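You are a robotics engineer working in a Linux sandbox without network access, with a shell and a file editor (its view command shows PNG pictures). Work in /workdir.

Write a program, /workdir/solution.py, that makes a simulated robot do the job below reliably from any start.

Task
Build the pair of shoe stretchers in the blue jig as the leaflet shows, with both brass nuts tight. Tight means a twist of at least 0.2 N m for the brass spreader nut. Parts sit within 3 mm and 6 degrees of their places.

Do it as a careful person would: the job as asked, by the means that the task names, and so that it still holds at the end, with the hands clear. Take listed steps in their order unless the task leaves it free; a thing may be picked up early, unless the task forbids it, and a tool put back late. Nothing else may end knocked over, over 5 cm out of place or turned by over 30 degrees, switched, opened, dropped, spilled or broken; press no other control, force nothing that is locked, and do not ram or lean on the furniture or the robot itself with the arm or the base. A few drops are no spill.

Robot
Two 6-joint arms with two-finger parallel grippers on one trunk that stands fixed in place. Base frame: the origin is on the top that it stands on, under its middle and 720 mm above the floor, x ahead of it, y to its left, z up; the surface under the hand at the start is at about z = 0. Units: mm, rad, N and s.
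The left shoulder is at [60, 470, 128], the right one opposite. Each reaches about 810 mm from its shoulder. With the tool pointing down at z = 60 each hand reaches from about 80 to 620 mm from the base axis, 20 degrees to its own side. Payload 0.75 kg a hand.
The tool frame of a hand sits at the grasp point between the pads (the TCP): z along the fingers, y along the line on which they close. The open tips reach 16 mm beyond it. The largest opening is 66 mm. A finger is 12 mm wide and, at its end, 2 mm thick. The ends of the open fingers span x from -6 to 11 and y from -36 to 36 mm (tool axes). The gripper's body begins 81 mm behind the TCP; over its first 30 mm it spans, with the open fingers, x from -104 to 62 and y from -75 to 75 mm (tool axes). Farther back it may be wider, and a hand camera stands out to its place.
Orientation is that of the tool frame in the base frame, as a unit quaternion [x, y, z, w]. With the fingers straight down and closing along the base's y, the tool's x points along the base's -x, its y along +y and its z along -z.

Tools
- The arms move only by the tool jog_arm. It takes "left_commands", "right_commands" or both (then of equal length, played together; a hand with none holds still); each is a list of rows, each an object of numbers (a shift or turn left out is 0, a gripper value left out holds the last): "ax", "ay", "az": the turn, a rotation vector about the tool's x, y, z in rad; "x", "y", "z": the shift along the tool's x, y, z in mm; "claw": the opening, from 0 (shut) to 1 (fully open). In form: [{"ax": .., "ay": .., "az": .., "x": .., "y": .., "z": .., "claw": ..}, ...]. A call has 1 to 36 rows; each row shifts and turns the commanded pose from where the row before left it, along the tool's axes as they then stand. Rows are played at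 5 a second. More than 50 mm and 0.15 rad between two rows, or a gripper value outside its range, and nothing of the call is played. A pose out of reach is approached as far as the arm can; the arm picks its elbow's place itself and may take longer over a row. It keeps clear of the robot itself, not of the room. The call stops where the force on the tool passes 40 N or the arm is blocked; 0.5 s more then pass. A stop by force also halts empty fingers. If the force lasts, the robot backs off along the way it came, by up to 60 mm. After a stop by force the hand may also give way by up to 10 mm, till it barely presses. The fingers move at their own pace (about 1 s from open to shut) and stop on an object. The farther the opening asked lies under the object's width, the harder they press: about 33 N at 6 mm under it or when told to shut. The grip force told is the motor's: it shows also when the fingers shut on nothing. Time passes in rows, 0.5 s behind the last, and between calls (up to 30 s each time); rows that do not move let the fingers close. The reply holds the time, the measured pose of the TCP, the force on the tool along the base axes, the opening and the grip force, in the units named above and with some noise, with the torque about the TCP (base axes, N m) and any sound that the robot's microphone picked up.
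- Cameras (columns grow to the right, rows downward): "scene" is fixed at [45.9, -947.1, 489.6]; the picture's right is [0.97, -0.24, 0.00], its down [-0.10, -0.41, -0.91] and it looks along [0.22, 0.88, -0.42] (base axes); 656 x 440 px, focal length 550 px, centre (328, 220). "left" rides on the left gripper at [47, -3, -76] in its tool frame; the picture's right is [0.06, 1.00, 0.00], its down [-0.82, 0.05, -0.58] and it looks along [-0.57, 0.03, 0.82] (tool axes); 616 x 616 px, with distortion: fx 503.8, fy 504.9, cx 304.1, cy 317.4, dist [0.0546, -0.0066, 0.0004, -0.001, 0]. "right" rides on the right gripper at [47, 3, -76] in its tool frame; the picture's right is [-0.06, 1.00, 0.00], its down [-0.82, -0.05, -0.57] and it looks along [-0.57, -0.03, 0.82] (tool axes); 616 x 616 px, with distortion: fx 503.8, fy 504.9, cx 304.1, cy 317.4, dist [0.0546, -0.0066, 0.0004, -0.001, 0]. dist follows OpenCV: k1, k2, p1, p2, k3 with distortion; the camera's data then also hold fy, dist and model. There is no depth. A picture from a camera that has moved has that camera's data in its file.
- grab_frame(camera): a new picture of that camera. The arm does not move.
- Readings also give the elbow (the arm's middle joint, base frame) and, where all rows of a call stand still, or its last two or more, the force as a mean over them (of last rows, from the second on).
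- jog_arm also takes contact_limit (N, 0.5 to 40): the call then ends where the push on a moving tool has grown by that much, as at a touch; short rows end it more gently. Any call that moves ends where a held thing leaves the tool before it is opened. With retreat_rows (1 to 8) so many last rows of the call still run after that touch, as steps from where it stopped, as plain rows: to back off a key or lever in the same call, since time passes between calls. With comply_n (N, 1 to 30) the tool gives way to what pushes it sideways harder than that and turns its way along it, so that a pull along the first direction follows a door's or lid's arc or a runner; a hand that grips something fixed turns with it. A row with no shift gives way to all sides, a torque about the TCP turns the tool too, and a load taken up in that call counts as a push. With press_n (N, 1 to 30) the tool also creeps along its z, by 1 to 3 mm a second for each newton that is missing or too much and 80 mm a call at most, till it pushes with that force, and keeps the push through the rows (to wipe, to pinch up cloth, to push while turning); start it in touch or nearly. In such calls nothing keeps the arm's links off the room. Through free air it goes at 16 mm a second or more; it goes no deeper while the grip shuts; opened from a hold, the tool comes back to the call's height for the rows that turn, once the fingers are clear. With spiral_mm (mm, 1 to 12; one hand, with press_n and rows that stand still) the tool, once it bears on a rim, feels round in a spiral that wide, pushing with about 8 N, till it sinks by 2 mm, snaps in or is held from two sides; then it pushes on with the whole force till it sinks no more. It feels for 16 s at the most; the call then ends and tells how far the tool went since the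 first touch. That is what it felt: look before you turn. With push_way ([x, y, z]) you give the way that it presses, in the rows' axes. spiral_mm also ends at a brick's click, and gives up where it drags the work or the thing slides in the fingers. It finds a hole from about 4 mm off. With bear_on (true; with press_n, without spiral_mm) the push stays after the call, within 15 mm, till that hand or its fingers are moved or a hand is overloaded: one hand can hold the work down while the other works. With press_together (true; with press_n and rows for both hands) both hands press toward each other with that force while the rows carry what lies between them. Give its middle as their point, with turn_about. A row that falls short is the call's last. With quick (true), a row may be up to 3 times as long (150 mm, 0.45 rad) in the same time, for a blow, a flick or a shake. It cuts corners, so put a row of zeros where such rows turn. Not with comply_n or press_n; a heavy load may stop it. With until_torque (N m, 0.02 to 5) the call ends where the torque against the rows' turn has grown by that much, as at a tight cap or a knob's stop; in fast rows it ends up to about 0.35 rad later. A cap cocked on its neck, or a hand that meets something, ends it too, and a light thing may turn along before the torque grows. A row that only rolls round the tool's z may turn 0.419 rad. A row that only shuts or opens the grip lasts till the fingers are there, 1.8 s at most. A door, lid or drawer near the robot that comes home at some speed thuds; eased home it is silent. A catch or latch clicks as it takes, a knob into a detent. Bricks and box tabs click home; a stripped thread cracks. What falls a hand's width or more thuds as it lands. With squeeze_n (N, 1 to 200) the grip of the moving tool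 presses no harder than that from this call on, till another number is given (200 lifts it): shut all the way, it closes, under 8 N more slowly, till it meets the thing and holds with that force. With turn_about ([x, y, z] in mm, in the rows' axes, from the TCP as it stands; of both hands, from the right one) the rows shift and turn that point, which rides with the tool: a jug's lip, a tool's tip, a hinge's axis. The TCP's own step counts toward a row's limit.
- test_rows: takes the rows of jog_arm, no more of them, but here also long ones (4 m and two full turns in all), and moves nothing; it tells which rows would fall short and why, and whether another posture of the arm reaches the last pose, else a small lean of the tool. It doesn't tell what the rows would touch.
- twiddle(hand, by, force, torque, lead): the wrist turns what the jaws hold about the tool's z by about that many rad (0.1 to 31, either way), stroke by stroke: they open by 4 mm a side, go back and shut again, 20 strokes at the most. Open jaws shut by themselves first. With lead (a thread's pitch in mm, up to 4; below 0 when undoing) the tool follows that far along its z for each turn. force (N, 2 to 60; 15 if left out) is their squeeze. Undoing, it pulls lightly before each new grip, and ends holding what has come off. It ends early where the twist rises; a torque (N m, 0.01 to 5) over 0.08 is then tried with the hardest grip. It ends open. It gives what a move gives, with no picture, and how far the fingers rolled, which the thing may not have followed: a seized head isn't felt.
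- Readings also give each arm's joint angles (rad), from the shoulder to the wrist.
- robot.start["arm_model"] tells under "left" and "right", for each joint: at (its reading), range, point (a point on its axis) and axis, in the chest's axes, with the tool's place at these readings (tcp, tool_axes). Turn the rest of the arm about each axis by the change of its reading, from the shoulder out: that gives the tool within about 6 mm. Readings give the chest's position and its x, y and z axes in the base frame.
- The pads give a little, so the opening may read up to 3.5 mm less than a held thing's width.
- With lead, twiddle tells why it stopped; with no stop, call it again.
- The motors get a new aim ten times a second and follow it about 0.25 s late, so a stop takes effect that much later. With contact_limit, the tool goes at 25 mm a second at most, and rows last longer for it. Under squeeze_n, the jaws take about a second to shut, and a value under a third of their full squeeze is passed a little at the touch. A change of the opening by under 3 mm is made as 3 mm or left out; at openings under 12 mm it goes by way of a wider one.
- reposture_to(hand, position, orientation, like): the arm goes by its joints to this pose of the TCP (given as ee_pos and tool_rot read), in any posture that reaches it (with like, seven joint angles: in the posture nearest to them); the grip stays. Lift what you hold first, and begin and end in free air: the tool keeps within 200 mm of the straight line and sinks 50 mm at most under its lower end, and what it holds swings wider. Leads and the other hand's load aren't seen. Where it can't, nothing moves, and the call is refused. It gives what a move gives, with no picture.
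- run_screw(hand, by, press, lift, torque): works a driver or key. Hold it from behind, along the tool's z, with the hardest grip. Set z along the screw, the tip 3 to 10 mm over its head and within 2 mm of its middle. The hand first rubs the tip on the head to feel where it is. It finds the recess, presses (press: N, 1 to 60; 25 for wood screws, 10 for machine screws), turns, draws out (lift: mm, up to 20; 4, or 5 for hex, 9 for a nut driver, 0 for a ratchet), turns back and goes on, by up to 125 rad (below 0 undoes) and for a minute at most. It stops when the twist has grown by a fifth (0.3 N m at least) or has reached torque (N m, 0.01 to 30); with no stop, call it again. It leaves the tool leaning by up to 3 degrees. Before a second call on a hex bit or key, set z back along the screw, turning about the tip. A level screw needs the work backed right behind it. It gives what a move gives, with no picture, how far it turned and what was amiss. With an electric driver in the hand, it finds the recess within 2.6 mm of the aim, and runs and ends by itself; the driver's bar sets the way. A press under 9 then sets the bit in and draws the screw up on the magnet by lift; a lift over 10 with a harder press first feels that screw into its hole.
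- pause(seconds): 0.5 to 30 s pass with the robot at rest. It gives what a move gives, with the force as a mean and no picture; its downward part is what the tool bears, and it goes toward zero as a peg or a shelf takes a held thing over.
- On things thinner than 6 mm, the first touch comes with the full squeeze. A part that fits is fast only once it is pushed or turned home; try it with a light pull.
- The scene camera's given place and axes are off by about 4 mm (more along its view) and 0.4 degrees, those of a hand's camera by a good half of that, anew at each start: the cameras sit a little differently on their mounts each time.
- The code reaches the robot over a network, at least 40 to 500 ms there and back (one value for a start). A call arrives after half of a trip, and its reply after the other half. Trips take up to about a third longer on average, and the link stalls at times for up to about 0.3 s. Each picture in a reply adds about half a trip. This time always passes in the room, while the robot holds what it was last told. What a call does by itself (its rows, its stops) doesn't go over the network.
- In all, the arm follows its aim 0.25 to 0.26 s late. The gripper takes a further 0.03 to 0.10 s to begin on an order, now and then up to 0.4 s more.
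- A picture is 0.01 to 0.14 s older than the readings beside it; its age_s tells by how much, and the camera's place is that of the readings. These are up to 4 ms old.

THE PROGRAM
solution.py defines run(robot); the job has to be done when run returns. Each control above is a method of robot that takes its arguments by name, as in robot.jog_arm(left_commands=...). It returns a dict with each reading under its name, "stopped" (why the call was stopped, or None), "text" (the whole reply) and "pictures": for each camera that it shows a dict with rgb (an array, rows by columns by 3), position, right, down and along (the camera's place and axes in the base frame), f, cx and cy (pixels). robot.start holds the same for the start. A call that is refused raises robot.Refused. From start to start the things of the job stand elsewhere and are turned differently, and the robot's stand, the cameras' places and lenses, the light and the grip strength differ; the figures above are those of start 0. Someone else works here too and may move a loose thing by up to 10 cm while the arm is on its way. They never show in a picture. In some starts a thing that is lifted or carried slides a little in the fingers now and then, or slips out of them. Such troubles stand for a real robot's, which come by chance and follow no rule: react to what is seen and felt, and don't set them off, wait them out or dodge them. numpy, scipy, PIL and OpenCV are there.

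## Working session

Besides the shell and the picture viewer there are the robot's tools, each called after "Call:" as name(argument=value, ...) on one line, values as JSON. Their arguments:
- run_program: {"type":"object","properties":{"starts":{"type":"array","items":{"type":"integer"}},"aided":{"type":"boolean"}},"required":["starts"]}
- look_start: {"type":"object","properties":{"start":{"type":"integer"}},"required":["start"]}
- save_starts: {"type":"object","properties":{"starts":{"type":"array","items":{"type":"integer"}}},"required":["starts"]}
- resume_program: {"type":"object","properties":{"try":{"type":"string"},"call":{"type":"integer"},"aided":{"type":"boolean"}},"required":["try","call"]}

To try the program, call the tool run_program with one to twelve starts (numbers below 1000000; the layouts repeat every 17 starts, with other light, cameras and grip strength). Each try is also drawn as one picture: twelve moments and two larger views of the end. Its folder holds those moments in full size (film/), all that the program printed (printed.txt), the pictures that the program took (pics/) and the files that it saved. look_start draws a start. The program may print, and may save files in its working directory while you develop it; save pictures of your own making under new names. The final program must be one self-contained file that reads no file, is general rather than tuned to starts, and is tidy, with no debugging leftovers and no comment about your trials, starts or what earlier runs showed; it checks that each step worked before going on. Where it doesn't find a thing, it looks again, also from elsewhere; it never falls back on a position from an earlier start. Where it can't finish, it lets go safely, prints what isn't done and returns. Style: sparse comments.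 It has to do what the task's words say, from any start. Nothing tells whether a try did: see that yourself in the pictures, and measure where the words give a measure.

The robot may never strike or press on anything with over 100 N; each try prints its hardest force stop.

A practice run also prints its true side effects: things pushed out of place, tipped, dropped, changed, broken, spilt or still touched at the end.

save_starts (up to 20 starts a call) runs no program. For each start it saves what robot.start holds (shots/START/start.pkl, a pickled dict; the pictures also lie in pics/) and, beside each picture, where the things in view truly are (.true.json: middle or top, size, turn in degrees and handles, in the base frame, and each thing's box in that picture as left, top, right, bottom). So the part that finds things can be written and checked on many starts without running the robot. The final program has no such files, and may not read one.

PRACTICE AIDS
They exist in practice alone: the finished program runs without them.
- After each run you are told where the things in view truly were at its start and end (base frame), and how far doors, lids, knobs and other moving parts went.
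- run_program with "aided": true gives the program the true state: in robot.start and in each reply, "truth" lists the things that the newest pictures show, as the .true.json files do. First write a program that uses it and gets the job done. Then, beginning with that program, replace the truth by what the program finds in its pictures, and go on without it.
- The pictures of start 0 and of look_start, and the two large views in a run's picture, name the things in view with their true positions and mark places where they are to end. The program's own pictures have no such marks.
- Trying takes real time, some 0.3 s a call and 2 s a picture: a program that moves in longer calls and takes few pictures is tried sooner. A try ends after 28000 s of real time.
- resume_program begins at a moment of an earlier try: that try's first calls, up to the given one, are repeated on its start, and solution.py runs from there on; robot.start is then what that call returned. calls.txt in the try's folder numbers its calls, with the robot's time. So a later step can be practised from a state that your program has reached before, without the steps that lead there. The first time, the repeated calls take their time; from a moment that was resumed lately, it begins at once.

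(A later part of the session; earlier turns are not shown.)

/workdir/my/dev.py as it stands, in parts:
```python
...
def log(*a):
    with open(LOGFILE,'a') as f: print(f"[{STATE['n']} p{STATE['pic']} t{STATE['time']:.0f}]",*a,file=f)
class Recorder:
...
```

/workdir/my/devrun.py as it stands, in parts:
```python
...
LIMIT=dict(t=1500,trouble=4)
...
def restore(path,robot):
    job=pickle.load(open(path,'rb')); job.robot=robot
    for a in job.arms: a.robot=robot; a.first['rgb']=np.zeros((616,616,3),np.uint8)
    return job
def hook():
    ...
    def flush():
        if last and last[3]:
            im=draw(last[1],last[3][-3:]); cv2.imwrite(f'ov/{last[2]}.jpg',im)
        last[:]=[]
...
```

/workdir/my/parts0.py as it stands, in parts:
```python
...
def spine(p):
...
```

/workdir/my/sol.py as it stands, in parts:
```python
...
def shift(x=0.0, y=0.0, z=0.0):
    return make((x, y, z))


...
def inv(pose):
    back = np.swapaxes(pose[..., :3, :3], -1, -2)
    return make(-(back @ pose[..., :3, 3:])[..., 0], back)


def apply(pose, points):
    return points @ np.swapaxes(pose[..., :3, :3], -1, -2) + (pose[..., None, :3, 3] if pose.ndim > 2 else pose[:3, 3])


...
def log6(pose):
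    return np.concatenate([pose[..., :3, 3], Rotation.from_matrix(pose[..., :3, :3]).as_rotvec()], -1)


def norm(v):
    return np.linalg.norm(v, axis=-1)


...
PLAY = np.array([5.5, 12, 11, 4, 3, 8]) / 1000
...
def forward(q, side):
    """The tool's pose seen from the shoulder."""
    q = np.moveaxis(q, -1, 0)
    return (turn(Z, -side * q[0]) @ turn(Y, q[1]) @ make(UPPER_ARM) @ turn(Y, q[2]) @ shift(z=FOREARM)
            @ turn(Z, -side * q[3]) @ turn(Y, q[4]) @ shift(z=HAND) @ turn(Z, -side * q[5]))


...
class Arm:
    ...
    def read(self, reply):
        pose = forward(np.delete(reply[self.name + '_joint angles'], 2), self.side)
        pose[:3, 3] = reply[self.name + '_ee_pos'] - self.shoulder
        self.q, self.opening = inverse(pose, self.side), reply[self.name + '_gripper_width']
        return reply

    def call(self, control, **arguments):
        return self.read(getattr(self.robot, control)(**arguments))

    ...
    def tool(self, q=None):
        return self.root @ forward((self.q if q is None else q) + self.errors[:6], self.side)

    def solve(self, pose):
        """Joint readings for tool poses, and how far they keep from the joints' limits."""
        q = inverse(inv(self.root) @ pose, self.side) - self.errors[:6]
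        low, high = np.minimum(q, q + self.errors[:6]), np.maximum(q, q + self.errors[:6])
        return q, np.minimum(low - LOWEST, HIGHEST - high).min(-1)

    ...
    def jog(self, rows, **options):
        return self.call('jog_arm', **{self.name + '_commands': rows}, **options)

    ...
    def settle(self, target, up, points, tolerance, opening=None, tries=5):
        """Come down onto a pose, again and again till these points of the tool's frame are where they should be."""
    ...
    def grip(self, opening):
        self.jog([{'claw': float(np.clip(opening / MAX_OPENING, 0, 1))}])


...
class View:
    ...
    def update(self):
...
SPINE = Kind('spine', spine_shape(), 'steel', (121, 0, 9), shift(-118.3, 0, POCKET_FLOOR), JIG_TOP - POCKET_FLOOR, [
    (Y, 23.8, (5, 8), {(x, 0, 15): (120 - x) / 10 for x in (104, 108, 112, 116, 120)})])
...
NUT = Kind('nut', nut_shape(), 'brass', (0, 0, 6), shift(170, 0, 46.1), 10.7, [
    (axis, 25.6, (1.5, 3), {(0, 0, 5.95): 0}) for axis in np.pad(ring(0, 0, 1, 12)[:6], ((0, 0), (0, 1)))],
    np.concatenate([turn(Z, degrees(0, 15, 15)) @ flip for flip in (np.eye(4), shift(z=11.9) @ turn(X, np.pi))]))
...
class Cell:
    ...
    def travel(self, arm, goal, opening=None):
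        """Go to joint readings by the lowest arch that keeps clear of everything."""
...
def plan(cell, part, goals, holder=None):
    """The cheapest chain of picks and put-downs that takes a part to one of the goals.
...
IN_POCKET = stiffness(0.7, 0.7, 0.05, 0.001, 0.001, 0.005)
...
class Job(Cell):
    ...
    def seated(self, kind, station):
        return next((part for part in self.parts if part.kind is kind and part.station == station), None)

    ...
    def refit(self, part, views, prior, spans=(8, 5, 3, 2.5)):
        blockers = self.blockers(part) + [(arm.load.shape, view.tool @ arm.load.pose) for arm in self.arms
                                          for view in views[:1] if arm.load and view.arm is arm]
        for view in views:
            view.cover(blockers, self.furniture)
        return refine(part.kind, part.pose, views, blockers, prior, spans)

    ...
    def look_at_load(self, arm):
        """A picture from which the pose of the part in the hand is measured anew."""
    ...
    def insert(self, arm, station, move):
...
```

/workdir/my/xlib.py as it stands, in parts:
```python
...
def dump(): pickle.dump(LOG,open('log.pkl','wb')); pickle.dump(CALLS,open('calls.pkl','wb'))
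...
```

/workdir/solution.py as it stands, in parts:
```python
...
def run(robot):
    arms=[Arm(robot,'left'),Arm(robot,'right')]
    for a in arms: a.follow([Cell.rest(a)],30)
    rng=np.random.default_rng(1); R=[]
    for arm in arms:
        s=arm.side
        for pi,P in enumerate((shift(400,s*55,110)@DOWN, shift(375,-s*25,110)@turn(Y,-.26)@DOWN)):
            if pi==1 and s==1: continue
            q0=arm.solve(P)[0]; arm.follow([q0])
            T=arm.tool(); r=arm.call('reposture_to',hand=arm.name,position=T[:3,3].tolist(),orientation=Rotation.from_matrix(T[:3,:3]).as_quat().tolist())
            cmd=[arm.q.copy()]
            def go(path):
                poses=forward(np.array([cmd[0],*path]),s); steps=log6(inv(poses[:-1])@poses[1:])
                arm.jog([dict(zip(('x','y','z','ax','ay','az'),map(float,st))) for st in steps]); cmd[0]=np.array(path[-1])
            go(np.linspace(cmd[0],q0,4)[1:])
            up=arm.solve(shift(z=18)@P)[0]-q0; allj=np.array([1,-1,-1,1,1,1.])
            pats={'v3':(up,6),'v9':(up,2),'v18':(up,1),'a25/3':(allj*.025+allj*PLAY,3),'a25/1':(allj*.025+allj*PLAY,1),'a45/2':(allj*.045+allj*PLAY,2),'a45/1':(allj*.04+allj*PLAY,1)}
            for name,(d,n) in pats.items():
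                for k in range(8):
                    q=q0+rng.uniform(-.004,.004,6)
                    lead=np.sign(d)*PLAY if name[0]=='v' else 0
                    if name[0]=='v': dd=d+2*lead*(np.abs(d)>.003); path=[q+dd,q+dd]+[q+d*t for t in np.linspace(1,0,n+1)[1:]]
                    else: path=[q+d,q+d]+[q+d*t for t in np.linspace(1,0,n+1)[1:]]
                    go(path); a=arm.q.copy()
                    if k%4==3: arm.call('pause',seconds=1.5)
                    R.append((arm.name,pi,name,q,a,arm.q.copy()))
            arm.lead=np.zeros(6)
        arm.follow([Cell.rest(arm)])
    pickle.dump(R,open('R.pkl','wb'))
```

```bash
cd /workdir; cat my/src/f_cell.py my/src/g_plan.py
```

```text
# ---------------------------------------------------------------- moving among things

HAND_PLANES = [planes_of(points) for points in HAND_BODY]
FINGER_PLANES = planes_of(FINGER)
HAND_POINTS = np.vstack([skin(points, 16.0) for points in HAND_BODY])
FINGER_POINTS = skin(FINGER, 7.0)


def hand_distance(points, opening):
    """How far points, given in the tool's frame, keep from the hand."""
    points = points[(np.abs(points - [-23, 0, -107]) < [115, 106, 153]).all(1)]
    if not len(points):
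        return 30.0
    folded = np.c_[points[:, 0], np.abs(points[:, 1]) - opening / 2, points[:, 2]]
    upper = points[points[:, 2] < -33]
    return min([30.0, outside(FINGER_PLANES, folded).min()]
               + [outside(planes, upper).min() for planes in HAND_PLANES if len(upper)])


class Cell:
    """The two arms and what is known of the things around them."""

    def __init__(self, robot):
        self.arms = [Arm(robot, 'left'), Arm(robot, 'right')]
        self.parts, self.fixtures, self.ceiling = [], [], 110.0
        self.random = np.random.default_rng(0)
        for arm in self.arms:
            arm.follow([self.rest(arm)], MAX_OPENING)

    @staticmethod
    def rest(arm):
        return inverse(shift(230, -arm.side * 150, 90) @ DOWN, arm.side)

    def furnish(self, low=-280, high=280):
        """Set up the things that stand fast, with the leaflet between these y."""
        base = self.arms[0].root @ make(-self.arms[0].shoulder)
        solids = [apply(base, at(ring(0, 0, 55), -10, 70)), apply(base, at(ring(0, 0, 35), 0, 500)),
                  np.vstack([at(box(166, 420, low, high), 0), at(box(350, 420, low, high), 280)])]
        for arm in self.arms:
            solids += [apply(arm.root, at(ring(0, 0, 90), -128, 60)), apply(arm.root, at(ring(0, 0, 116), -138, -106))]
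        self.furniture = Shape()
        for points in solids:
            self.furniture.solid(points, drawn=False)
        self.fixtures = [planes_of(BOARD), planes_of(JIG.hull), *self.furniture.solids]

    def find_leaflet(self, views):
        """Narrow the leaflet's place down to where no bare table shows."""
        y = np.arange(-300, 301, 5.0)
        points = np.stack(np.meshgrid((200, 210, 220, 230), y, 0.0), -1)[:, :, 0]
        for view in views:
            view.cover((), Shape())
        bare = (np.array([view.evidence(points, 'table') for view in views]) > 0).all(2).any(0)
        middles = y[np.abs(y) <= 75]
        clash = (np.abs(y - middles[:, None]) < 205) @ bare.astype(int)
        middles = middles[clash <= clash.min() + 1]
        self.furnish(middles.min() - 215, middles.max() + 215)

    def others(self, but=None):
        return [part for part in self.parts if part is not but]

    def blockers(self, but=None):
        return [(part.shape, part.pose) for part in self.others(but)]

    def clearance(self, tool, opening, load=None, ignore=None):
        """The least gap between the hand, with a load whose pose is given in the tool's frame, and its surroundings."""
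        mine = [FINGER_POINTS + Y * opening / 2, (FINGER_POINTS + Y * opening / 2) * [1, -1, 1], HAND_POINTS]
        if load:
            mine.append(apply(load.pose, load.shape.sparse))
        mine = apply(tool, np.vstack(mine))
        gap = mine[:, 2].min() - self.ceiling
        low, high = mine.min(0), mine.max(0)
        for planes in self.fixtures:
            if ((np.where(planes[:, :3] > 0, low, high) * planes[:, :3]).sum(1) + planes[:, 3]).max() < 30:
                gap = min(gap, outside(planes, mine).min())
        near = np.vstack([PEGS.surface] + [part.points for part in self.others(ignore)
                                           if (np.abs(part.place - (low + high) / 2) < (high - low) / 2 + part.shape.radius + 30).all()])
        near = apply(inv(tool), near[((near > low - 30) & (near < high + 30)).all(1)])
        gap = min(gap, hand_distance(near, opening))
        if load and len(near):
            near = apply(inv(load.pose), near)
            near = near[norm(near - load.shape.middle) < load.shape.radius + 30]
            if len(near):
                gap = min(gap, outside(load.shape.envelope, near).min())
        return gap

    def travel(self, arm, goal, opening=None):
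        """Go to joint readings by the lowest arch that keeps clear of everything."""
        span, width = goal - arm.q, max(arm.opening, opening or 0)
        count = int(max(norm(arm.tool(goal)[:3, 3] - arm.tool()[:3, 3]) / 40, np.abs(span).max() / 0.13)) + 2
        wanted = min(16 if arm.load else 28, *(self.clearance(arm.tool(q), width, arm.load) - 2 for q in (arm.q, goal)))
        best = (-np.inf, None)
        for lift, steep in ((0, 0), (.07, 0), (.15, 0), (.07, 1), (.15, 1), (.28, 0), (.28, 1), (.45, 1)):
            t = np.linspace(0, 1, count + 1)
            arch = np.minimum(1, 4 * np.minimum(t, 1 - t))
            if steep:
                t, arch = np.r_[0, 0, t, 1, 1], np.r_[0, .5, np.ones(count + 1), .5, 0]
            path = arm.q + t[:, None] * span + arch[:, None] * lift * np.array([0, -1, 0, 0, 0.7, 0])
            path[1:-1] = np.clip(path[1:-1], LOWEST, HIGHEST)
            gap = np.inf
            for tool in arm.tool(np.vstack([path[1:-1], (path[1:] + path[:-1]) / 2])):
                gap = min(gap, self.clearance(tool, width, arm.load))
                if gap <= best[0]:
                    break
            best = max(best, (gap, path), key=lambda option: option[0])
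            if gap >= wanted:
                break
        if best[0] < min(wanted, 3) - 3:
            raise Trouble(f'the {arm.name} arm finds no free way')
        arm.follow([*best[1][1:], goal], opening)

    def use(self, arm):
        other = self.arms[arm is self.arms[0]]
        if np.abs(other.q - self.rest(other)).max() > 0.1:
            self.travel(other, self.rest(other))

    def snap(self, arm):
        view = View(arm, arm.picture())
        held = [(arm.load.shape, view.tool @ arm.load.pose)] if arm.load else []
        calibrate(view, self.blockers() + held)
        return view

    def viewpoints(self, arm, targets, distances, pitches=degrees(-10, 35, 15)):
        """Joint readings and camera poses from which the arm can look straight at the targets."""
        facing = (turn(Z, degrees(0, 340, 20))[:, None] @ turn(Y, pitches) @ DOWN).reshape(-1, 4, 4)
        facing = facing @ make(rotation=arm.eye[:3, :3])
        cameras = np.concatenate([make(target) @ facing @ shift(z=-d) for target in targets for d in distances])
        q, margin = arm.solve(cameras @ inv(arm.eye))
        return q[margin > 0], cameras[margin > 0]

    def visit(self, arm, q, cost, gap=20):
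        """Take a picture from the cheapest free one of these joint readings. Gives it with its index."""
        self.use(arm)
        for i in np.argsort(cost)[:150]:
            if np.isfinite(cost[i]) and self.clearance(arm.tool(q[i]), MAX_OPENING) > gap:
                self.travel(arm, q[i], MAX_OPENING)
                return self.snap(arm), i
        raise Trouble(f'the {arm.name} arm finds no place to look from')

    def learn_arm(self, arm):
        probe = View(arm, arm.first)
        for distance, x in itertools.product((390, 430), (330, 260, 400)):
            q, cameras = self.viewpoints(arm, [(x, 0, JIG_TOP)], [distance], degrees(-10, 30, 5))
            rim = at(skin(at(JIG_RIM, 0, 1), 20)[:, :2] * 1.15, JIG_TOP) + X * x
            shown = np.array([probe.sees(rim).mean() for probe.pose in cameras])
            self.use(arm)
            arm.follow([q[np.argmax(shown - cameras[:, 2, 2] - 0.03 * norm(q - arm.q))]] * 2)
            view = View(arm, arm.picture())
            jig = find_jig(view)
            if jig is not None:
                arm.base = inv(jig) @ arm.base
                view.update()
                if calibrate(view, ()):
                    break
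                arm.base = make(arm.shoulder)
        else:
            raise Trouble('the jig is not to be seen')
        q, cameras = self.viewpoints(arm, [(x, arm.side * 25, JIG_TOP) for x in (-50, 40)], (230, 280, 340))
        jacobians, rim = arm.camera_model(q)[1], skin(at(JIG_RIM, JIG_TOP - 1, JIG_TOP), 20)
        rim = rim[(np.abs(rim[:, :2]) > JIG_RIM.max(0) - 10).any(1)]
        shown = np.array([probe.sees(rim).mean() for probe.pose in cameras])
        fixed = 20 * np.maximum(0.4 - shown, 0) + 0.3 * np.maximum(-arm.side * cameras[:, 1, 3] - 50, 0)
        for _ in range(16):
            spread, span = arm.doubt(cameras, jacobians)
            news = np.linalg.slogdet(np.linalg.inv(VIEW_NOISE) @ spread)[1]
            risk = np.maximum(span - 45 * shown, 0) * (span > 10)
            fixed[self.visit(arm, q, fixed + 0.5 * risk + 0.5 * norm((q - arm.q) * TRAVEL) - news)[1]] = np.inf
            if len(arm.sightings) >= 9:
                return
        raise Trouble(f'the {arm.name} camera does not make out the jig')

    def survey(self, arm):
        """Pictures that show every place on the arm's side of the table twice."""
        grid = np.mgrid[-290:231:40, -20:521:40].reshape(2, -1).T * [1, arm.side] + self.random.uniform(-15, 15, 2)
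        places = at(grid, 20)
        blocked = np.array([outside(planes, places) < 10 for planes in self.furniture.solids])
        places = places[~blocked.any(0) | (places[:, 0] > 150) & (np.abs(places[:, 1]) > 170)]
        q, cameras = self.viewpoints(arm, places[self.random.permutation(len(places))[:70]], (310,), degrees(10, 35, 12))
        probe, shown = View(arm, arm.first), []
        around = places[:, None] + at(ring(0, 0, 45, 6), 0)
        for probe.pose in cameras:
            shown.append(probe.sees(around).all(1) & (unit(probe.pose[:3, 3] - places)[:, 2] > 0.75))
        shown, views = np.array(shown), []
        need = 2.0 * shown.any(0)
        while len(views) < 14 and (shown @ need).max() > 5:
            view, i = self.visit(arm, q, -(shown @ need) / (4 + norm((q - arm.q) * TRAVEL)))
            views.append(view)
            need = np.where(shown[i], (need > 1) * 0.5, need)
            shown[norm(cameras[:, :3, 3] - cameras[i, :3, 3]) < 50] = False
        return views


# ---------------------------------------------------------------- choosing grips

REGRIP = 6.0


def way_in(tool):
    """The direction nearest to straight up along which the fingers can leave a part."""
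    return unit(Z - tool[2, 1] * tool[:3, 1])


def grip_room(cell, part, pose, grip, width):
    """The gap that the fingers have on their way to a grip, and the opening that gives it."""
    tool, options = pose @ grip, []
    tools = make(np.outer((0, 8, 20, 45), way_in(tool))) @ tool
    own = apply(inv(tools) @ pose, part.shape.surface).reshape(-1, 3)
    for opening in np.minimum(width + np.array([6, 10, 18]), MAX_OPENING):
        inner = hand_distance(own, opening)
        gap = min(inner, *(cell.clearance(t, opening, ignore=part) for t in tools))
        options.append((gap + 0.1 * inner, gap, opening))
        if gap < inner - 0.5 and gap < options[0][1] - 0.3 or gap < 0 < inner:
            break
    return max(options)[1:]


def strain(cell, poses, grips, widths):
    """For each pose of a part, arm and grip, how awkward the arm's posture is."""
    cost = np.full((len(poses), 2, len(grips)), np.inf, np.float32)
    upward = np.einsum('nj,gjk->ngk', poses[:, 2, :3], grips[:, :3, :3])
    n, g = np.nonzero((upward[..., 2] < -0.55) & (np.abs(upward[..., 1]) < 0.62))
    tools = poses[n] @ grips[g]
    lowest = (tools[:, 2, :3] @ np.vstack([FINGER, FINGER * [1, -1, 1], *HAND_BODY]).T).min(1) + tools[:, 2, 3]
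    fine = lowest > ground(poses[n, :3, 3]).clip(max=MAT) - 11
    n, g, tools = n[fine], g[fine], tools[fine]
    for a, arm in enumerate(cell.arms):
        margin = np.minimum(arm.solve(tools)[1], arm.solve(shift(z=60) @ tools)[1] + 0.05)
        cost[n, a, g] = np.where(margin > 0.05, 2 * np.arccos(-tools[:, 2, 2].clip(-1, 1)) ** 2
                                 + 40 * np.maximum(0.3 - margin, 0) ** 2, np.inf)
    return cost


def rests(cell, part):
    """Poses in which the part could be put down on level, free ground, with a cost for each."""
    origin, cell_size = np.array([-320, -500]), 4
    places = np.moveaxis(np.mgrid[-320:165:cell_size, -500:501:cell_size], 0, -1).astype(float)
    level = ground(places)
    points = np.dstack([places, level + 5])
    free = (cv2.morphologyEx(level, cv2.MORPH_GRADIENT, np.ones((3, 3))) == 0) & (level < JIG_TOP)
    for planes in cell.furniture.solids:
        free &= outside(planes, points) > 0
    cells = ((np.vstack([PEGS.surface] + [other.points for other in cell.others(part)])[:, :2] - origin) / cell_size).round()
    free[tuple(np.clip(cells, 0, np.array(free.shape) - 1).astype(int).T)] = False
    space = cv2.distanceTransform(np.pad(free[1:-1, 1:-1], 1).astype(np.uint8), cv2.DIST_L2, 5) * cell_size
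    worth, spots = np.minimum(space, 80), []
    for y in (0, 0, 0, 220, 220, -220, -220):
        best = np.unravel_index((worth - 0.25 * np.abs(places[..., 1] - y)).argmax(), space.shape)
        spots.append([*places[best], level[best]])
        worth = np.where(norm(places - places[best]) < 60, -100, worth)
    stances = np.array([pose for pose, tipping in part.kind.stances if tipping > 0.3])
    yaws = turn(Z, degrees(0, 15, 15) if part.kind is NUT else degrees(0, 330, 30))
    poses = (make(spots)[:, None, None] @ yaws[:, None] @ stances).reshape(-1, 4, 4)
    cells = ((apply(poses, part.shape.sparse)[..., :2] - origin) / cell_size).round()
    cells = np.clip(cells, 0, np.array(free.shape) - 1).astype(int)
    room = space[cells[..., 0], cells[..., 1]].min(1)
    cost = np.maximum(35 - room, 0) / 15 + norm(poses[:, :2, 3] - part.place[:2]) / 1000
    return poses[room > 8], cost[room > 8]


def plan(cell, part, goals, holder=None):
    """The cheapest chain of picks and put-downs that takes a part to one of the goals.

    Gives its cost and its first move: the arm, the grip with its width, the opening before the pick, the pose to
    put the part in (None for a goal) and the opening after that.
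    """
    grips, widths, dislike = part.kind.grips
    if holder:
        grips, widths, dislike = np.r_[inv(holder.load.pose)[None], grips], np.r_[holder.width, widths], np.r_[0, dislike]
    spare, spare_cost = rests(cell, part)
    poses = np.concatenate([part.pose[None], goals, spare])
    first = 1 + len(goals)
    cost = strain(cell, poses, grips, widths) + dislike.astype(np.float32)
    if holder:
        cost[0] = np.inf
        cost[0, cell.arms.index(holder), 0] = 0
    if part.kind is NUT:
        off_axis = np.maximum(norm(apply(inv(grips), part.shape.middle[None])[:, 0, :2]) / 2.5, norm(grips[:, :2, 2]) / 0.1)
        cost[1:first, :, off_axis > 1] = np.inf
    cost[1:first] += 4 * np.maximum(np.arccos(-(goals[:, None] @ grips)[..., 2, 2].clip(-1, 1)) - 0.3, 0)[:, None]
    openings = {(0, 0): None} if holder else {}
    while True:
        best, onward = cost[1:first].min(0), np.zeros(cost.shape[1:], int) - 1
        layers = []
        for _ in range(4):
            layers.append((best, onward))
            via = (cost[first:] + best).reshape(len(spare), -1)
            through = cost[first:] + (via.min(1, initial=np.inf) + spare_cost + REGRIP).astype(np.float32)[:, None, None]
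            if (cost[0] + best).min() < through.min(initial=np.inf) + cost[0].min():
                break
            better = through.min(0, initial=np.inf) < best
            best, onward = np.where(better, through.min(0), best), np.where(better, through.argmin(0), -1)
        total, chain, node = (cost[0] + layers[-1][0]).min(), [], 0
        if not np.isfinite(total):
            raise Trouble(f'no grip takes the {part.kind.name} to its place')
        while node == 0 or node >= first:
            best, onward = layers.pop()
            a, g = np.unravel_index((cost[node] + best).argmin(), best.shape)
            while onward[a, g] < 0 and layers:
                onward = layers.pop()[1]
            chain.append((node, a, g))
            node = first + onward[a, g] if onward[a, g] >= 0 else 1 + cost[1:first, a, g].argmin()
            chain.append((node, a, g))
        unchecked = {(node, g) for node, _, g in chain} - set(openings)
        if not unchecked:
            (_, a, g), (node, _, _) = chain[:2]
            LOG('plan', part.kind.name, round(float(total), 1), len(openings), [(int(n), int(a), int(g)) for n, a, g in chain])
            return Move(total, cell.arms[a], grips[g], widths[g], openings[0, g], poses[node], node < first, openings[node, g])
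        for node, g in unchecked:
            gap, openings[node, g] = grip_room(cell, part, poses[node], grips[g], widths[g])
            cost[node, :, g] += 0.25 * max(5 - gap, 0) ** 2 if gap > (0 if holder and g == 0 else 1.2) else np.inf


Move = collections.namedtuple('Move', 'cost arm grip width before pose final after')
```

```bash
cd /workdir; cat my/src/h_job.py my/devrun.py my/dev.py my/t11.py my/lg.sh my/ed.py my/build.sh
```

```text
# ---------------------------------------------------------------- the job

STEPS = [(kind, station) for kind in KINDS for station in (1, -1)]
IN_HAND, ON_PINS = stiffness(3, 0.7, 3, 0.03, 0.15, 0.03), stiffness(1.5, 1.5, 6, 0.04, 0.04, 0.04)
IN_POCKET = stiffness(0.7, 0.7, 0.05, 0.001, 0.001, 0.005)


def grid_around(place, half_x, half_y):
    cells = np.moveaxis(np.mgrid[-half_x:half_x + 1:4.0, -half_y:half_y + 1:4.0], 0, -1) + place[:2]
    return np.dstack([cells, ground(cells)])


class Job(Cell):
    def __init__(self, robot):
        super().__init__(robot)
        self.tight = set()

    def seated(self, kind, station):
        return next((part for part in self.parts if part.kind is kind and part.station == station), None)

    def goal(self, kind, station):
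        return (shift(y=station * STATION) if kind is SPINE else self.seated(SPINE, station).pose) @ kind.seat

    def undone(self):
        return [(kind, station) for kind, station in STEPS
                if not self.seated(kind, station) or kind is NUT and station not in self.tight]

    def sits(self, part, station):
        kind, goal = part.kind, self.goal(part.kind, station)
        off = part.place - apply(goal, kind.shape.middle)
        angle = apart(kind, part.pose, goal)[1]
        if kind is NUT:
            return norm(off[:2]) < 2.5 and -2.5 < off[2] < kind.entry + 1 and angle < 0.15
        rise = off[2] + norm(part.pose[2, :2] * np.ptp(kind.shape.hull, axis=0)[:2]) / 2
        return norm(off[:2]) < 2.5 and off[2] > -2.5 and rise < (2 if kind is SPINE else 2.8) and angle < 0.09

    def take_stock(self):
        for kind, station in STEPS:
            for part in self.parts:
                if part.kind is kind and not self.seated(kind, station) and (kind is SPINE or self.seated(SPINE, station)):
                    if self.sits(part, station):
                        part.station = station

    # looking

    def refit(self, part, views, prior, spans=(8, 5, 3, 2.5)):
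        blockers = self.blockers(part) + [(arm.load.shape, view.tool @ arm.load.pose) for arm in self.arms
                                          for view in views[:1] if arm.load and view.arm is arm]
        for view in views:
            view.cover(blockers, self.furniture)
        return refine(part.kind, part.pose, views, blockers, prior, spans)

    def review(self, views, places):
        """Bring the list of parts up to date with new pictures."""
        for view in views:
            view.update()
        for part in [part for part in self.parts if not part.station]:
            for view in views:
                view.cover(self.blockers(part), self.furniture)
            if len(best_views(views, part.place, 0.8 * part.shape.radius, 2)) == 2:
                pose, score = self.refit(part, best_views(views, part.place, 0.8 * part.shape.radius, 4), LOOSE)
                LOG('review', part.kind.name, part.place, round(score, 2))
                if score > GOOD[part.kind.tint] - 0.03:
                    part.pose = pose
                else:
                    self.parts.remove(part)
        discover(views, self.parts, self.furniture, places)
        self.take_stock()

    def look_round(self, place, distance, count=3):
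        """Pictures of a place from several sides."""
        arm = self.arms[int(place[1] < 0)]
        q, cameras = self.viewpoints(arm, [place], (distance, distance + 40), degrees(-10, 40, 10))
        ways, views = unit(cameras[:, :3, 3] - place), []
        cost = 0.02 * norm(cameras[:, :3, 3] - place) + 15 * np.maximum(0.85 - ways[:, 2], 0)
        for _ in range(count):
            view, i = self.visit(arm, q, cost + 0.7 * norm((q - arm.q) * TRAVEL))
            cost = cost + 12 * np.maximum(0.65 - norm(ways - ways[i]), 0)
            views.append(view)
        return views

    def examine(self, place):
        """Find out what lies at a place, and look wider if a part has gone from there."""
        count = len(self.parts)
        for distance, reach in ((220, 100), (330, 180)):
            self.review(self.look_round(place, distance), grid_around(place, reach, reach))
            if len(self.parts) >= count:
                break
        for part in self.parts:
            part.examined |= norm(part.place - place) < 30

    def search(self):
        views = [view for arm in self.arms[::-1] for view in self.survey(arm)]
        self.find_leaflet(views)
        self.review(views, grid_around(np.array([-20, 0]), 280, 520))
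        self.ceiling = TABLE
        LOG('found', [(p.kind.name, p.place.round().tolist()) for p in self.parts])

    def cluttered(self, view, place, reach, held=()):
        """Whether the picture shows something unknown near a place."""
        view.cover(self.blockers() + list(held), self.furniture)
        places = grid_around(place, reach, reach) + 8 * Z
        return max(agreement([view], places, tint).max() for tint in ('cedar', 'steel', 'black', 'brass')) > 0.55

    def look_at_load(self, arm):
        """A picture from which the pose of the part in the hand is measured anew."""
        part, view = arm.load, self.snap(arm)
        view.cover((), Shape())
        pivot, best = view.tool @ shift(PAD_MIDDLE, 0, 10), (0.0, None)
        slips = [(0, 0, 0)] + list(itertools.product((0, -6, 6), (0, 6), (0, -0.25, 0.25)))[1:]
        for x, z, angle in slips:
            start = pivot @ shift(x, 0, z) @ turn(Y, angle) @ inv(pivot) @ view.tool @ part.pose
            pose, score = refine(part.kind, start, [view], (), IN_HAND, (14, 9, 6, 4, 3), pivot)
            best = max(best, (score, inv(view.tool) @ pose), key=lambda option: option[0])
            if best[0] > 0.72:
                break
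        LOG('load', round(best[0], 2), (x, z, angle), log6(best[1] @ inv(part.pose)) * [1, 1, 1, 57, 57, 57], arm.opening)
        if best[0] < 0.5:
            raise Trouble(f'the {part.kind.name} is not to be seen in the hand')
        part.pose = best[1]
        return view

    # handling

    def pick(self, part, move):
        arm, up = move.arm, way_in(part.pose @ move.grip)
        self.use(arm)
        self.travel(arm, arm.solve(make(65 * up) @ part.pose @ move.grip)[0], MAX_OPENING)
        view = self.snap(arm)
        pose, score = self.refit(part, [view], LEVEL)
        distance, angle = apart(part.kind, pose, part.pose)
        LOG('confirm', part.kind.name, round(score, 2), round(distance, 1), round(angle * 57, 1), part.examined)
        if score < (0.55 if part.examined else FAIR) or distance > 5 or angle > 0.12:
            return self.examine(part.place)
        part.pose = pose
        if not part.examined and self.cluttered(view, apply(pose, move.grip[:3, 3]), 48):
            LOG('cluttered')
            return self.examine(part.place)
        slack = arm.tool(view.q) @ inv(view.tool)
        target, tips = slack @ part.pose @ move.grip, np.array([[PAD_MIDDLE, 0, FINGERTIP]])
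        height = np.clip(part.points[:, 2].max() - apply(target, tips)[0, 2] + 3, 10, 30)
        arm.glide(make((height + 18) * up) @ target, opening=move.before)
        arm.settle(make(height * up) @ target, up, tips, 1.2)
        arm.glide(target, 3)
        LOG('at grip', apply(arm.tool(), tips) - apply(target, tips))
        arm.grip(0)
        self.parts.remove(part)
        LOG('gripped', arm.opening, move.width)
        place, part.pose = part.place, inv(arm.tool()) @ slack @ part.pose
        part.pose[1, 3] -= (part.pose @ move.grip)[1, 3]
        arm.load, arm.width, part.examined, part.station = part, move.width, False, None
        if not -5 < arm.opening - move.width < 2.5:
            raise Trouble(f'the grip on the {part.kind.name} has failed')
        arm.glide(shift(z=part.kind.entry + 8 if abs(place[1]) < 105 else 26) @ arm.tool(), 5)
        self.look_at_load(arm)

    def let_go(self, arm, opening):
        """Open the hand, draw it straight back and look."""
        part = arm.load
        arm.grip(opening)
        part.pose, arm.load = arm.tool() @ part.pose, None
        self.parts.append(part)
        arm.glide(make(55 * way_in(arm.tool())) @ arm.tool(), 7)
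        arm.grip(MAX_OPENING)
        return part, self.snap(arm)

    def put_down(self, arm, move):
        part = arm.load
        self.travel(arm, arm.solve(shift(z=30) @ move.pose @ inv(part.pose))[0])
        view = self.look_at_load(arm)
        target = arm.tool(view.q) @ inv(view.tool) @ move.pose @ inv(part.pose)
        arm.settle(shift(z=6) @ target, Z, apply(part.pose, part.shape.middle[None]), 1.5, tries=2)
        arm.glide(target, 2, touching=True)
        LOG('put', (arm.tool() @ inv(target))[:3, :3].diagonal(), arm.tool()[:3, 3] - target[:3, 3])
        part, view = self.let_go(arm, move.after)
        part.pose = move.pose
        pose, score = self.refit(part, [view], LEVEL)
        LOG('rests', round(score, 2), apart(part.kind, pose, part.pose))
        if score > FAIR:
            part.pose = pose
        else:
            self.examine(part.place)

    def insert(self, arm, station, move):
        part, kind = arm.load, arm.load.kind
        twin, hover = inv(self.goal(kind, station)) @ move.pose, kind.entry + 3
        marks = np.array([hole for hole, _, _ in kind.shape.holes[1::2]] or
                         ([(10, 0, 0), (196, 0, 0)] if kind is SPINE else [apply(inv(twin), np.zeros(3))]), float)
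        self.travel(arm, arm.solve(shift(z=hover + 22) @ move.pose @ inv(part.pose))[0])
        for attempt in range(4):
            view = self.look_at_load(arm)
            if kind is not SPINE:
                spine = self.seated(SPINE, station)
                pose, score = self.refit(spine, [view], IN_POCKET, (6, 4, 3))
                LOG('spine', round(score, 2), log6(inv(spine.pose @ shift(170)) @ pose @ shift(170)) * [1, 1, 1, 57, 57, 57])
                spine.pose = pose if score > 0.5 else spine.pose
            goal = self.goal(kind, station) @ twin
            miss = apply(view.tool @ part.pose, marks) - apply(shift(z=hover) @ goal, marks)
            target = arm.tool(view.q) @ inv(view.tool) @ goal @ inv(part.pose)
            LOG('miss', miss.ravel(), 'slack', arm.tool(view.q)[:3, 3] - view.tool[:3, 3])
            if norm(miss * [1, 1, 0.2]).max() < (0.6 if kind in (WEDGE, NUT) else 0.9) or attempt == 3:
                break
            arm.settle(shift(z=hover) @ target, Z, apply(part.pose, marks), 0.5)
        if kind is NUT:
            arm.glide(shift(z=kind.entry - 3) @ target, 2, touching=True)
            LOG('down', arm.tool()[:3, 3] - target[:3, 3])
            return self.tighten(arm, station)
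        for height in sorted({max(kind.entry - 9, -1), -1}, reverse=True):
            path = arm.solve(make(np.arange(height, arm.tool()[2, 3] - target[2, 3] - 1, 3)[::-1, None] * Z) @ target)[0]
            arm.follow(path, touching=True)
            LOG('down', height, arm.tool()[:3, 3] - target[:3, 3])
            if arm.tool()[2, 3] - target[2, 3] > height + 5:
                arm.glide(shift(z=hover + 20) @ target, 5)
                LOG('BLOCKED')
                return
        part, view = self.let_go(arm, move.after)
        part.pose = goal
        part.pose, score = self.refit(part, [view], ON_PINS)
        LOG('SET', kind.name, station, round(score, 2), log6(inv(goal) @ part.pose) * [1, 1, 1, 57, 57, 57])
        if score > 0.6 and self.sits(part, station):
            part.station = station
        else:
            self.examine(part.place)

    def tighten(self, arm, station):
        for _ in range(5):
            before = arm.tool()
            reply = arm.call('twiddle', hand=arm.name, by=31, force=15, torque=0.35, lead=1)
            LOG('twiddle', arm.tool()[:3, 3] - before[:3, 3], reply['stopped'], reply['text'])
            if reply['stopped']:
                break
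        arm.lead = np.zeros(6)
        part, view = self.let_go(arm, 45)
        part.pose = self.goal(NUT, station)
        part.pose, score = self.refit(part, [view], ON_PINS, (20, 12, 8, 5, 3))
        LOG('NUT', score, log6(inv(self.goal(NUT, station)) @ part.pose))
        part.station = station
        self.tight.add(station)

    def advance(self, kind, station):
        goals = self.goal(kind, station) @ kind.twins
        for arm in self.arms:
            if arm.load:
                move = plan(self, arm.load, goals, arm)
                return self.insert(arm, station, move) if move.final else self.put_down(arm, move)
        options = []
        for part in [part for part in self.parts if part.kind is kind and not part.station]:
            try:
                options.append((part, plan(self, part, goals)))
            except Trouble as trouble:
                LOG(trouble)
        if not options:
            return self.search()
        self.pick(*min(options, key=lambda option: option[1].cost - station * option[0].place[1] / 100))

    def recover(self):
        """Get the hands clear after a step has gone wrong, and find what they have let go of."""
        for arm in self.arms:
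            if arm.load:
                part = self.let_go(arm, min(arm.width + 14, MAX_OPENING))[0]
                self.examine(np.r_[part.place[:2], 25])

    def prepare(self):
        for arm in self.arms:
            self.learn_arm(arm)
        self.furnish()
        self.search()

    def work(self):
        for _ in range(90):
            if not self.undone():
                break
            try:
                self.advance(*self.undone()[0])
            except Trouble as trouble:
                LOG('TROUBLE', trouble)
                self.recover()
        for arm in self.arms:
            self.use(arm)


def run(robot):
    job = Job(robot)
    job.prepare()
    job.work()
import sys; sys.path.insert(0,'/workdir/my')
from dev import *
import sol
from sol import *
LIMIT=dict(t=1500,trouble=4)
import copyreg
def kind_by(n): return [k for k in KINDS if k.name==n][0]
def mkpart(k,d):
    p=Part(k,None); p.__dict__.update(d); return p
copyreg.pickle(Kind,lambda k:(kind_by,(k.name,)))
copyreg.pickle(Part,lambda p:(mkpart,(p.kind,{k:v for k,v in p.__dict__.items() if k not in('kind','shape')})))
def save(job):
    os.makedirs('ck',exist_ok=True); r=job.arms[0].robot; f=[a.first for a in job.arms]; jr=job.__dict__.pop('robot',None)
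    for a in job.arms: a.robot=None; a.first={**a.first,'rgb':None}; a.mat_tones=[np.vstack(a.mat_tones)[::3]] if len(a.mat_tones)>10**9 else a.mat_tones
    pickle.dump(job,open(f"ck/{STATE['n']}.pkl",'wb'))
    for a,x in zip(job.arms,f): a.robot=r; a.first=x
    if jr: job.robot=jr
def restore(path,robot):
    job=pickle.load(open(path,'rb')); job.robot=robot
    for a in job.arms: a.robot=robot; a.first['rgb']=np.zeros((616,616,3),np.uint8)
    return job
def hook():
    adv=Job.advance
    def a2(self,kind,station):
        save(self); log('--',kind.name,station); return adv(self,kind,station)
    Job.advance=a2
    n=[0]
    def lg(*a):
        log(*a)
        if a[0] in('TROUBLE','BLOCKED'):
            n[0]+=1
            if n[0]>=LIMIT['trouble']: raise End('too many troubles')
        if STATE['time']>LIMIT['t']: raise End('time')
    sol.LOG=lg
    os.makedirs('ov',exist_ok=True)
    snap=Cell.snap
    def s2(self,arm):
        flush(); v=snap(self,arm); last[:]=[self,v,STATE['pic'],[]]
        return v
    last=[]
    def flush():
        if last and last[3]:
            im=draw(last[1],last[3][-3:]); cv2.imwrite(f'ov/{last[2]}.jpg',im)
        last[:]=[]
    rf=sol.refine
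    def r2(kind,pose,views,*a,**k):
        out=rf(kind,pose,views,*a,**k)
        if last and len(views)==1 and views[0] is last[1]:
            last[3][:]=[i for i in last[3] if i[0] is not kind.shape]+[(kind.shape,out[0])]
        return out
    sol.refine=r2; Cell.snap=s2
    return flush
def run(robot,**limit):
    LIMIT.update(limit)
    robot=Recorder(robot) if not isinstance(robot,Player) else robot
    flush=hook()
    try: sol.run(robot)
    except End as e: log('END',e); print('END',e)
    except Exception: log(traceback.format_exc()); print(traceback.format_exc()[-600:])
    flush(); log('cpu',time.process_time())
# development wrapper: logs every call, keeps replies for offline replay
import os, sys, time, pickle, traceback
os.environ.setdefault('OPENBLAS_NUM_THREADS','1')
import numpy as np, cv2
np.set_printoptions(precision=2,suppress=True,linewidth=200)
LOGFILE='log.txt'
STATE=dict(n=0,pic=-1,time=0)
def log(*a):
    with open(LOGFILE,'a') as f: print(f"[{STATE['n']} p{STATE['pic']} t{STATE['time']:.0f}]",*a,file=f)
class Recorder:
    def __init__(s,robot):
        s.robot=robot; s.start=robot.start; s.Refused=robot.Refused; s.f=open('tape.pkl','wb'); os.makedirs('tp',exist_ok=True)
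    def __getattr__(s,name):
        def call(**kw):
            r=getattr(s.robot,name)(**kw); STATE['n']+=1; STATE['time']=r.get('time',STATE['time'])
            d=dict(r)
            if d.get('pictures'):
                d['pictures']={}
                for k,p in r['pictures'].items():
                    STATE['pic']+=1; cv2.imwrite(f"tp/{STATE['pic']}.png",p['rgb'][:,:,::-1],[cv2.IMWRITE_PNG_COMPRESSION,1]); d['pictures'][k]={**p,'rgb':STATE['pic']}
            pickle.dump((name,kw,d),s.f); s.f.flush()
            if r.get('stopped'): log('STOPPED',name,r['stopped'])
            return r
        return call
class End(BaseException): pass
def tape(run):
    f=open(f'{run}/tape.pkl','rb'); out=[]
    while True:
        try: out.append(pickle.load(f))
        except EOFError: return out
class Player:
    class Refused(Exception): pass
    def __init__(s,run,until=10**9): s.run=run; s.t=tape(run)[:until]; s.i=0; s.start={}; STATE.update(n=0,pic=-1,time=0)
    def __getattr__(s,name):
        def call(**kw):
            if s.i>=len(s.t): raise End('tape ended')
            n,k,d=s.t[s.i]; s.i+=1
            if n!=name or set(k)!=set(kw): raise End(f'diverged at {s.i}: {n} {list(k)} vs {name} {list(kw)}')
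            d=dict(d); STATE['n']+=1; STATE['time']=d.get('time',STATE['time'])
            if d.get('pictures'):
                d['pictures']={c:{**p,'rgb':cv2.imread(f"{s.run}/tp/{p['rgb']}.png")[:,:,::-1].copy()} for c,p in d['pictures'].items()}; STATE['pic']+=1
            return d
        return call
def draw(view,items=(),mask=True):
    im=view.image[:,:,::-1].copy()
    if mask: im[cv2.morphologyEx(view.free.astype(np.uint8),cv2.MORPH_GRADIENT,np.ones((2,2),np.uint8))>0]=(255,0,255)
    for sh,T in items:
        for p in view.outline(sh,T,step=3)[1]: cv2.circle(im,tuple(int(round(v)) for v in p),0,(0,255,0),-1)
    return np.ascontiguousarray(im[::-1,::-1])
def grid(ims,cols,path,size=None):
    ims=[cv2.resize(i,(size,size),interpolation=cv2.INTER_AREA) if size else i for i in ims]
    while len(ims)%cols: ims.append(np.zeros_like(ims[0]))
    cv2.imwrite(path,np.vstack([np.hstack(ims[i:i+cols]) for i in range(0,len(ims),cols)]))
from dev import *
from sol import *
import collections
for run in sys.argv[1:]:
    R=pickle.load(open(f'../runs/{run}/R.pkl','rb')); G=collections.defaultdict(list)
    for n,pi,name,q,a,b in R: G[n,pi,name].append((q,a,b))
    for (n,pi,name),v in G.items():
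        q,a,b=map(np.array,zip(*v[1:])); s=1 if n=='left' else -1
        d=(forward(a,s)[:,:3,3]-forward(q,s)[:,:3,3])@turn(Z,s*q[0,0])[:3,:3].T
        print(n[0],pi,name.ljust(6),'lag',((q-a).mean(0)*1000).round(0),'sd',((q-a).std(0)*1000).round(1),'cart',d.std(0).round(2),'creep',(np.abs(b-a).max(0)*1000).round(0))
#!/bin/bash
# lg.sh run [exclude-regex]
grep -E "^(\[|fingers|strokes|stopped|Trace|  File|[A-Za-z]*Error|sound|heard)" /workdir/runs/$1/log.txt | grep -Ev "\] (cedar|steel|black|brass|settle|${2:-zzzz})" | sed 's/  */ /g; s/np.float64//g' | cut -c1-${W:-170}
import glob
def sub(old,new,count=1):
    hits=[p for p in sorted(glob.glob('/workdir/my/src/*.py')) if old in open(p).read()]
    assert len(hits)==1, (hits,old[:80])
    s=open(hits[0]).read(); assert count==0 or s.count(old)==count,(s.count(old),old[:80]); open(hits[0],'w').write(s.replace(old,new))
def between(a,b,new):
    hits=[p for p in sorted(glob.glob('/workdir/my/src/*.py')) if a in open(p).read()]
    assert len(hits)==1,(hits,a)
    s=open(hits[0]).read(); assert s.count(a)==1,a; i=s.index(a); j=s.index(b,i+len(a)) if b else len(s); open(hits[0],'w').write(s[:i]+new+s[j:])
#!/bin/bash
cd /workdir/my; cat src/[a-z]_*.py > sol.py
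```

```bash
cd /workdir; ls runs | tail -8; ls runs/012_start8; W=220 my/lg.sh 012_start8 "plan|review" | awk -F'[][ ]' '$2>=485' | head -60
```

```text
011_start6
011_start7
011_start9
012_start0
012_start6
012_start8
013_start1
013_start2
calls.txt
ck
film
film.png
log.txt
ov
pics
printed.txt
replay.txt
solution.py
tape.pkl
tp
[485 p128 t978] SET wedge -1 0.44 [ 0.62 0.66 -0.31 0.75 0.33 -0.34]
[495 p132 t1009] confirm nut 0.82 0.3 0.1 False
[498 p132 t1014] at grip [[ 1.04 -0.02 -0.34]]
[499 p132 t1015] gripped 25.0 25.6
[501 p133 t1017] load 0.73 (0, 0, 0) [ 0.17 0.06 -0.57 0.12 -0.09 0.14] 25.0
[503 p134 t1024] load 0.68 (6, 6, 0.25) [ 0.19 -0.27 -0.15 -0.55 0.78 0.17] 25.0
[503 p134 t1024] spine 0.67 [-0.14 -0.61 0. -0. -0. -0.1 ]
[503 p134 t1024] miss [ 0.03 1.47 12.1 ] slack [-0.04 -0.01 0.07]
[509 p135 t1035] load 0.7 (6, 6, 0.25) [-0.1 0.01 0.15 -0.21 0.03 0.04] 25.0
[509 p135 t1035] spine 0.62 [ 0.01 -0.09 0.01 -0. -0. 0.02]
[509 p135 t1035] miss [ 1.78 0.01 -0.79] slack [-0.2 0.14 -0.03]
[515 p136 t1046] load 0.7 (6, 6, 0.25) [-0.05 0.09 0.27 -0. -0.26 -0.09] 25.0
[515 p136 t1046] spine 0.58 [ 0.06 -0.01 0.01 -0. -0.01 0.04]
[515 p136 t1046] miss [-0.44 0.47 -2.45] slack [-0.16 0.25 -0.07]
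[521 p137 t1057] load 0.68 (6, 6, 0.25) [ 0.24 -0.14 -0.47 -0.11 -0.66 0.01] 25.0
[521 p137 t1057] spine 0.61 [-0.12 0.01 0.01 -0. -0. 0.04]
[521 p137 t1057] miss [ 0.24 0.95 -2.62] slack [-0.11 0.24 0.11]
[522 p137 t1059] down [-0.09 -1.51 11.08]
[523 p137 t1132] twiddle [ 2.07 -1.05 -14.36] None time: 1131.6
fingers rolled: 5.079
[524 p137 t1197] twiddle [-2.47 -2.95 -8.98] None time: 1196.6
fingers rolled: 0.052
[525 p137 t1254] STOPPED twiddle the arm has no room for the strokes
[525 p137 t1254] twiddle [ 0.26 -1.14 2.3 ] the arm has no room for the strokes time: 1253.6
fingers rolled: 0.052
stopped: the arm has no room for the strokes
[526 p137 t1255] TROUBLE the left arm cannot go that way
[526 p137 t1255] no grip takes the nut to its place
[529 p138 t1268] confirm nut 0.83 0.2 0.1 False
[532 p138 t1274] at grip [[-0.84 0.19 0.76]]
[533 p138 t1276] gripped 24.1 25.6
[535 p139 t1278] load 0.72 (6, 6, 0.25) [-0.45 -0.3 -0.81 0.63 3.58 0.17] 24.1
[537 p140 t1285] load 0.73 (0, 0, 0) [-0.1 -0.05 0.43 0.01 -0.71 0.2 ] 24.1
[540 p140 t1292] put [1. 1. 1.] [-0.16 0.71 1.28]
[544 p141 t1297] rests 0.8 ((1.0561663284451028), (0.00020146094427043643))
[544 p141 t1297] no grip takes the nut to its place
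[547 p142 t1309] confirm nut 0.79 0.4 0.0 False
[547 p142 t1309] END time
[547 p142 t1309] cpu 80.725747466
```

```bash
cd /workdir; python3 - <<'E'
s=open('solution.py').read()
s=s.replace("def run(robot):","def pos(robot):")
s=s.replace("""                poses=forward(np.array([cmd[0],*path]),s); steps=log6(inv(poses[:-1])@poses[1:])
                arm.jog([dict(zip(('x','y','z','ax','ay','az'),map(float,st))) for st in steps]); cmd[0]=np.array(path[-1])""",
"""                poses=forward(np.array([cmd[0],*path]),s); steps=log6(inv(poses[:-1])@poses[1:])
                arm.jog([dict(zip(('x','y','z','ax','ay','az'),map(float,st))) for st in steps],quick=bool(norm(steps[:,:3]).max()>49 or norm(steps[:,3:]).max()>.149)); cmd[0]=np.array(path[-1])""")
s=s.replace("""            arm.lead=np.zeros(6)
""","""                pickle.dump(R,open('R.pkl','wb'))
            arm.lead=np.zeros(6)
""")
s=s.replace("'a45/2':(allj*.045+allj*PLAY,2),'a45/1':(allj*.04+allj*PLAY,1)}","'a25/8':(allj*.025+allj*PLAY,8),'a45/2':(allj*.045+allj*PLAY,2)}")
s+='''
import devrun
def nut(robot):
    robot=Recorder(robot); flush=devrun.hook(); devrun.LIMIT.update(t=1e9,trouble=99)
    job=devrun.restore('/workdir/runs/012_start8/ck/501.pkl',robot)
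    self=job; arm=[a for a in job.arms if a.load][0]; arm.call('pause',seconds=0.5); station=1; part=arm.load; kind=NUT
    move=plan(job,part,job.goal(NUT,1)@NUT.twins,arm)
    twin=inv(self.goal(kind,station))@move.pose; hover=kind.entry+5
    marks=np.array([apply(inv(twin),np.zeros(3))])
    self.travel(arm,arm.solve(shift(z=hover+22)@move.pose@inv(part.pose))[0])
    def look(tag):
        view=self.look_at_load(arm); spine=self.seated(SPINE,station)
        pose,score=self.refit(spine,[view],IN_POCKET,(6,4,3)); spine.pose=pose
        goal=self.goal(kind,station)@twin
        miss=apply(view.tool@part.pose,marks)-apply(goal,marks)
        log(tag,'miss',miss.ravel(),'tilt',(view.tool@part.pose)[:2,2]*57)
        return view,goal,miss
    for k in range(5):
        view,goal,miss=look('hover')
        target=arm.tool(view.q)@inv(view.tool)@goal@inv(part.pose)
        if k and norm(miss[0,:2])<0.7: break
        arm.settle(shift(z=hover)@target,Z,apply(part.pose,marks),0.5)
    def rep(tag,r):
        log(tag,'pos',arm.tool()[:3,3]-target[:3,3],'q6',round(arm.q[5],3),'F',np.array(r['left_ft_force']),'M',np.array(r['left_moment']),'w',arm.opening,r['stopped'],[l for l in r['text'].split('\\n') if 'sound' in l or 'heard' in l])
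    for k in range(5):
        rep('down',arm.jog([{'z':1.5}]*2))
    look('down')
    # roll clockwise
    def roll(by,**o):
        n=int(abs(by)/0.4)+1
        return arm.jog([{'az':by/n}]*n,**o)
    sign=1
    q6=arm.q[5]; rep('roll',roll(0.3)); sign=np.sign(arm.q[5]-q6); log('sign',sign)
    for stroke in range(14):
        room=2.8-sign*arm.q[5]
        for h in range(2): rep('roll',roll(room/2,**({'until_torque':0.3} if stroke>1 else {})))
        try: look('held')
        except Trouble as t: log(t)
        part.pose[:3,3]=part.pose[:3,3]
        arm.grip(36); rep('back',roll(-(2.8+sign*arm.q[5])))
        rep('z',arm.jog([{'z':0.8}]))
        rep('grip',arm.jog([{'claw':0}]))
    flush()
def run(robot):
    try: (nut if robot.start['time']>10 else pos)(robot)
    except Exception: log(traceback.format_exc()); print(traceback.format_exc()[-500:])
'''
open('solution.py','w').write(s)
E
cd my; ./build.sh; python3 -c "
import sys; sys.path.insert(0,'/workdir'); import solution"
```

```text
(no output)
```

Call:
resume_program(try="012_start8", call=501)

```text
start 8: the program ran to its end; ended at 1259 s after 135 calls; force stops 0; side effects: none; picture: runs/014_start8/film.png
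truly, at the start (base frame, mm): stretcher spine middle [343.0, 175.0, 39.0], turned -90.0 degrees; cedar toe half middle [407.0, -233.0, 27.0], turned -90.0 degrees; cedar toe half middle [407.0, -166.0, 27.0], turned -90.0 degrees; cedar heel block middle [249.0, -150.0, 32.0], turned 167.0 degrees; spreader wedge middle [456.0, 368.0, 24.0], turned -27.0 degrees; stretcher spine middle [343.0, 270.0, 39.0], turned -90.0 degrees; cedar toe half middle [440.0, -451.0, 22.0], turned 138.0 degrees; cedar toe half middle [407.0, -301.0, 27.0], turned -90.0 degrees; cedar heel block middle [222.0, -301.0, 32.0], turned 155.0 degrees; spreader wedge middle [348.0, 365.0, 24.0], turned -90.0 degrees; brass spreader nut middle [282.0, 401.0, 17.0], turned -11.0 degrees; brass spreader nut middle [235.0, -392.0, 17.0], turned -10.0 degrees; stretcher jig middle [348.0, 0.0, 18.0], turned -90.0 degrees; stretcher board middle [348.0, 0.0, 11.0], turned -90.0 degrees; leaflet middle [640.0, -19.0, 133.0], turned -90.0 degrees
truly, at the end (base frame, mm): stretcher spine middle [332.0, -56.0, 50.0], turned -90.0 degrees; cedar toe half middle [479.0, 92.0, 45.0], turned -94.0 degrees; cedar toe half middle [476.0, 39.0, 45.0], turned -94.0 degrees; cedar heel block middle [307.0, 73.0, 50.0], turned -92.0 degrees; spreader wedge middle [455.0, 67.0, 57.0], turned 87.0 degrees; stretcher spine middle [388.0, 70.0, 53.0], turned -92.0 degrees; cedar toe half middle [422.0, -30.0, 42.0], turned -92.0 degrees; cedar toe half middle [422.0, -83.0, 42.0], turned -90.0 degrees; cedar heel block middle [252.0, -56.0, 46.0], turned -90.0 degrees; spreader wedge middle [399.0, -56.0, 54.0], turned 89.0 degrees; brass spreader nut middle [455.0, 67.0, 78.0], turned -137.0 degrees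; brass spreader nut middle [235.0, -392.0, 17.0], turned -11.0 degrees; stretcher jig middle [348.0, 0.0, 18.0], turned -90.0 degrees; stretcher board middle [348.0, 0.0, 11.0], turned -90.0 degrees; leaflet middle [640.0, -19.0, 133.0], turned -90.0 degrees
```

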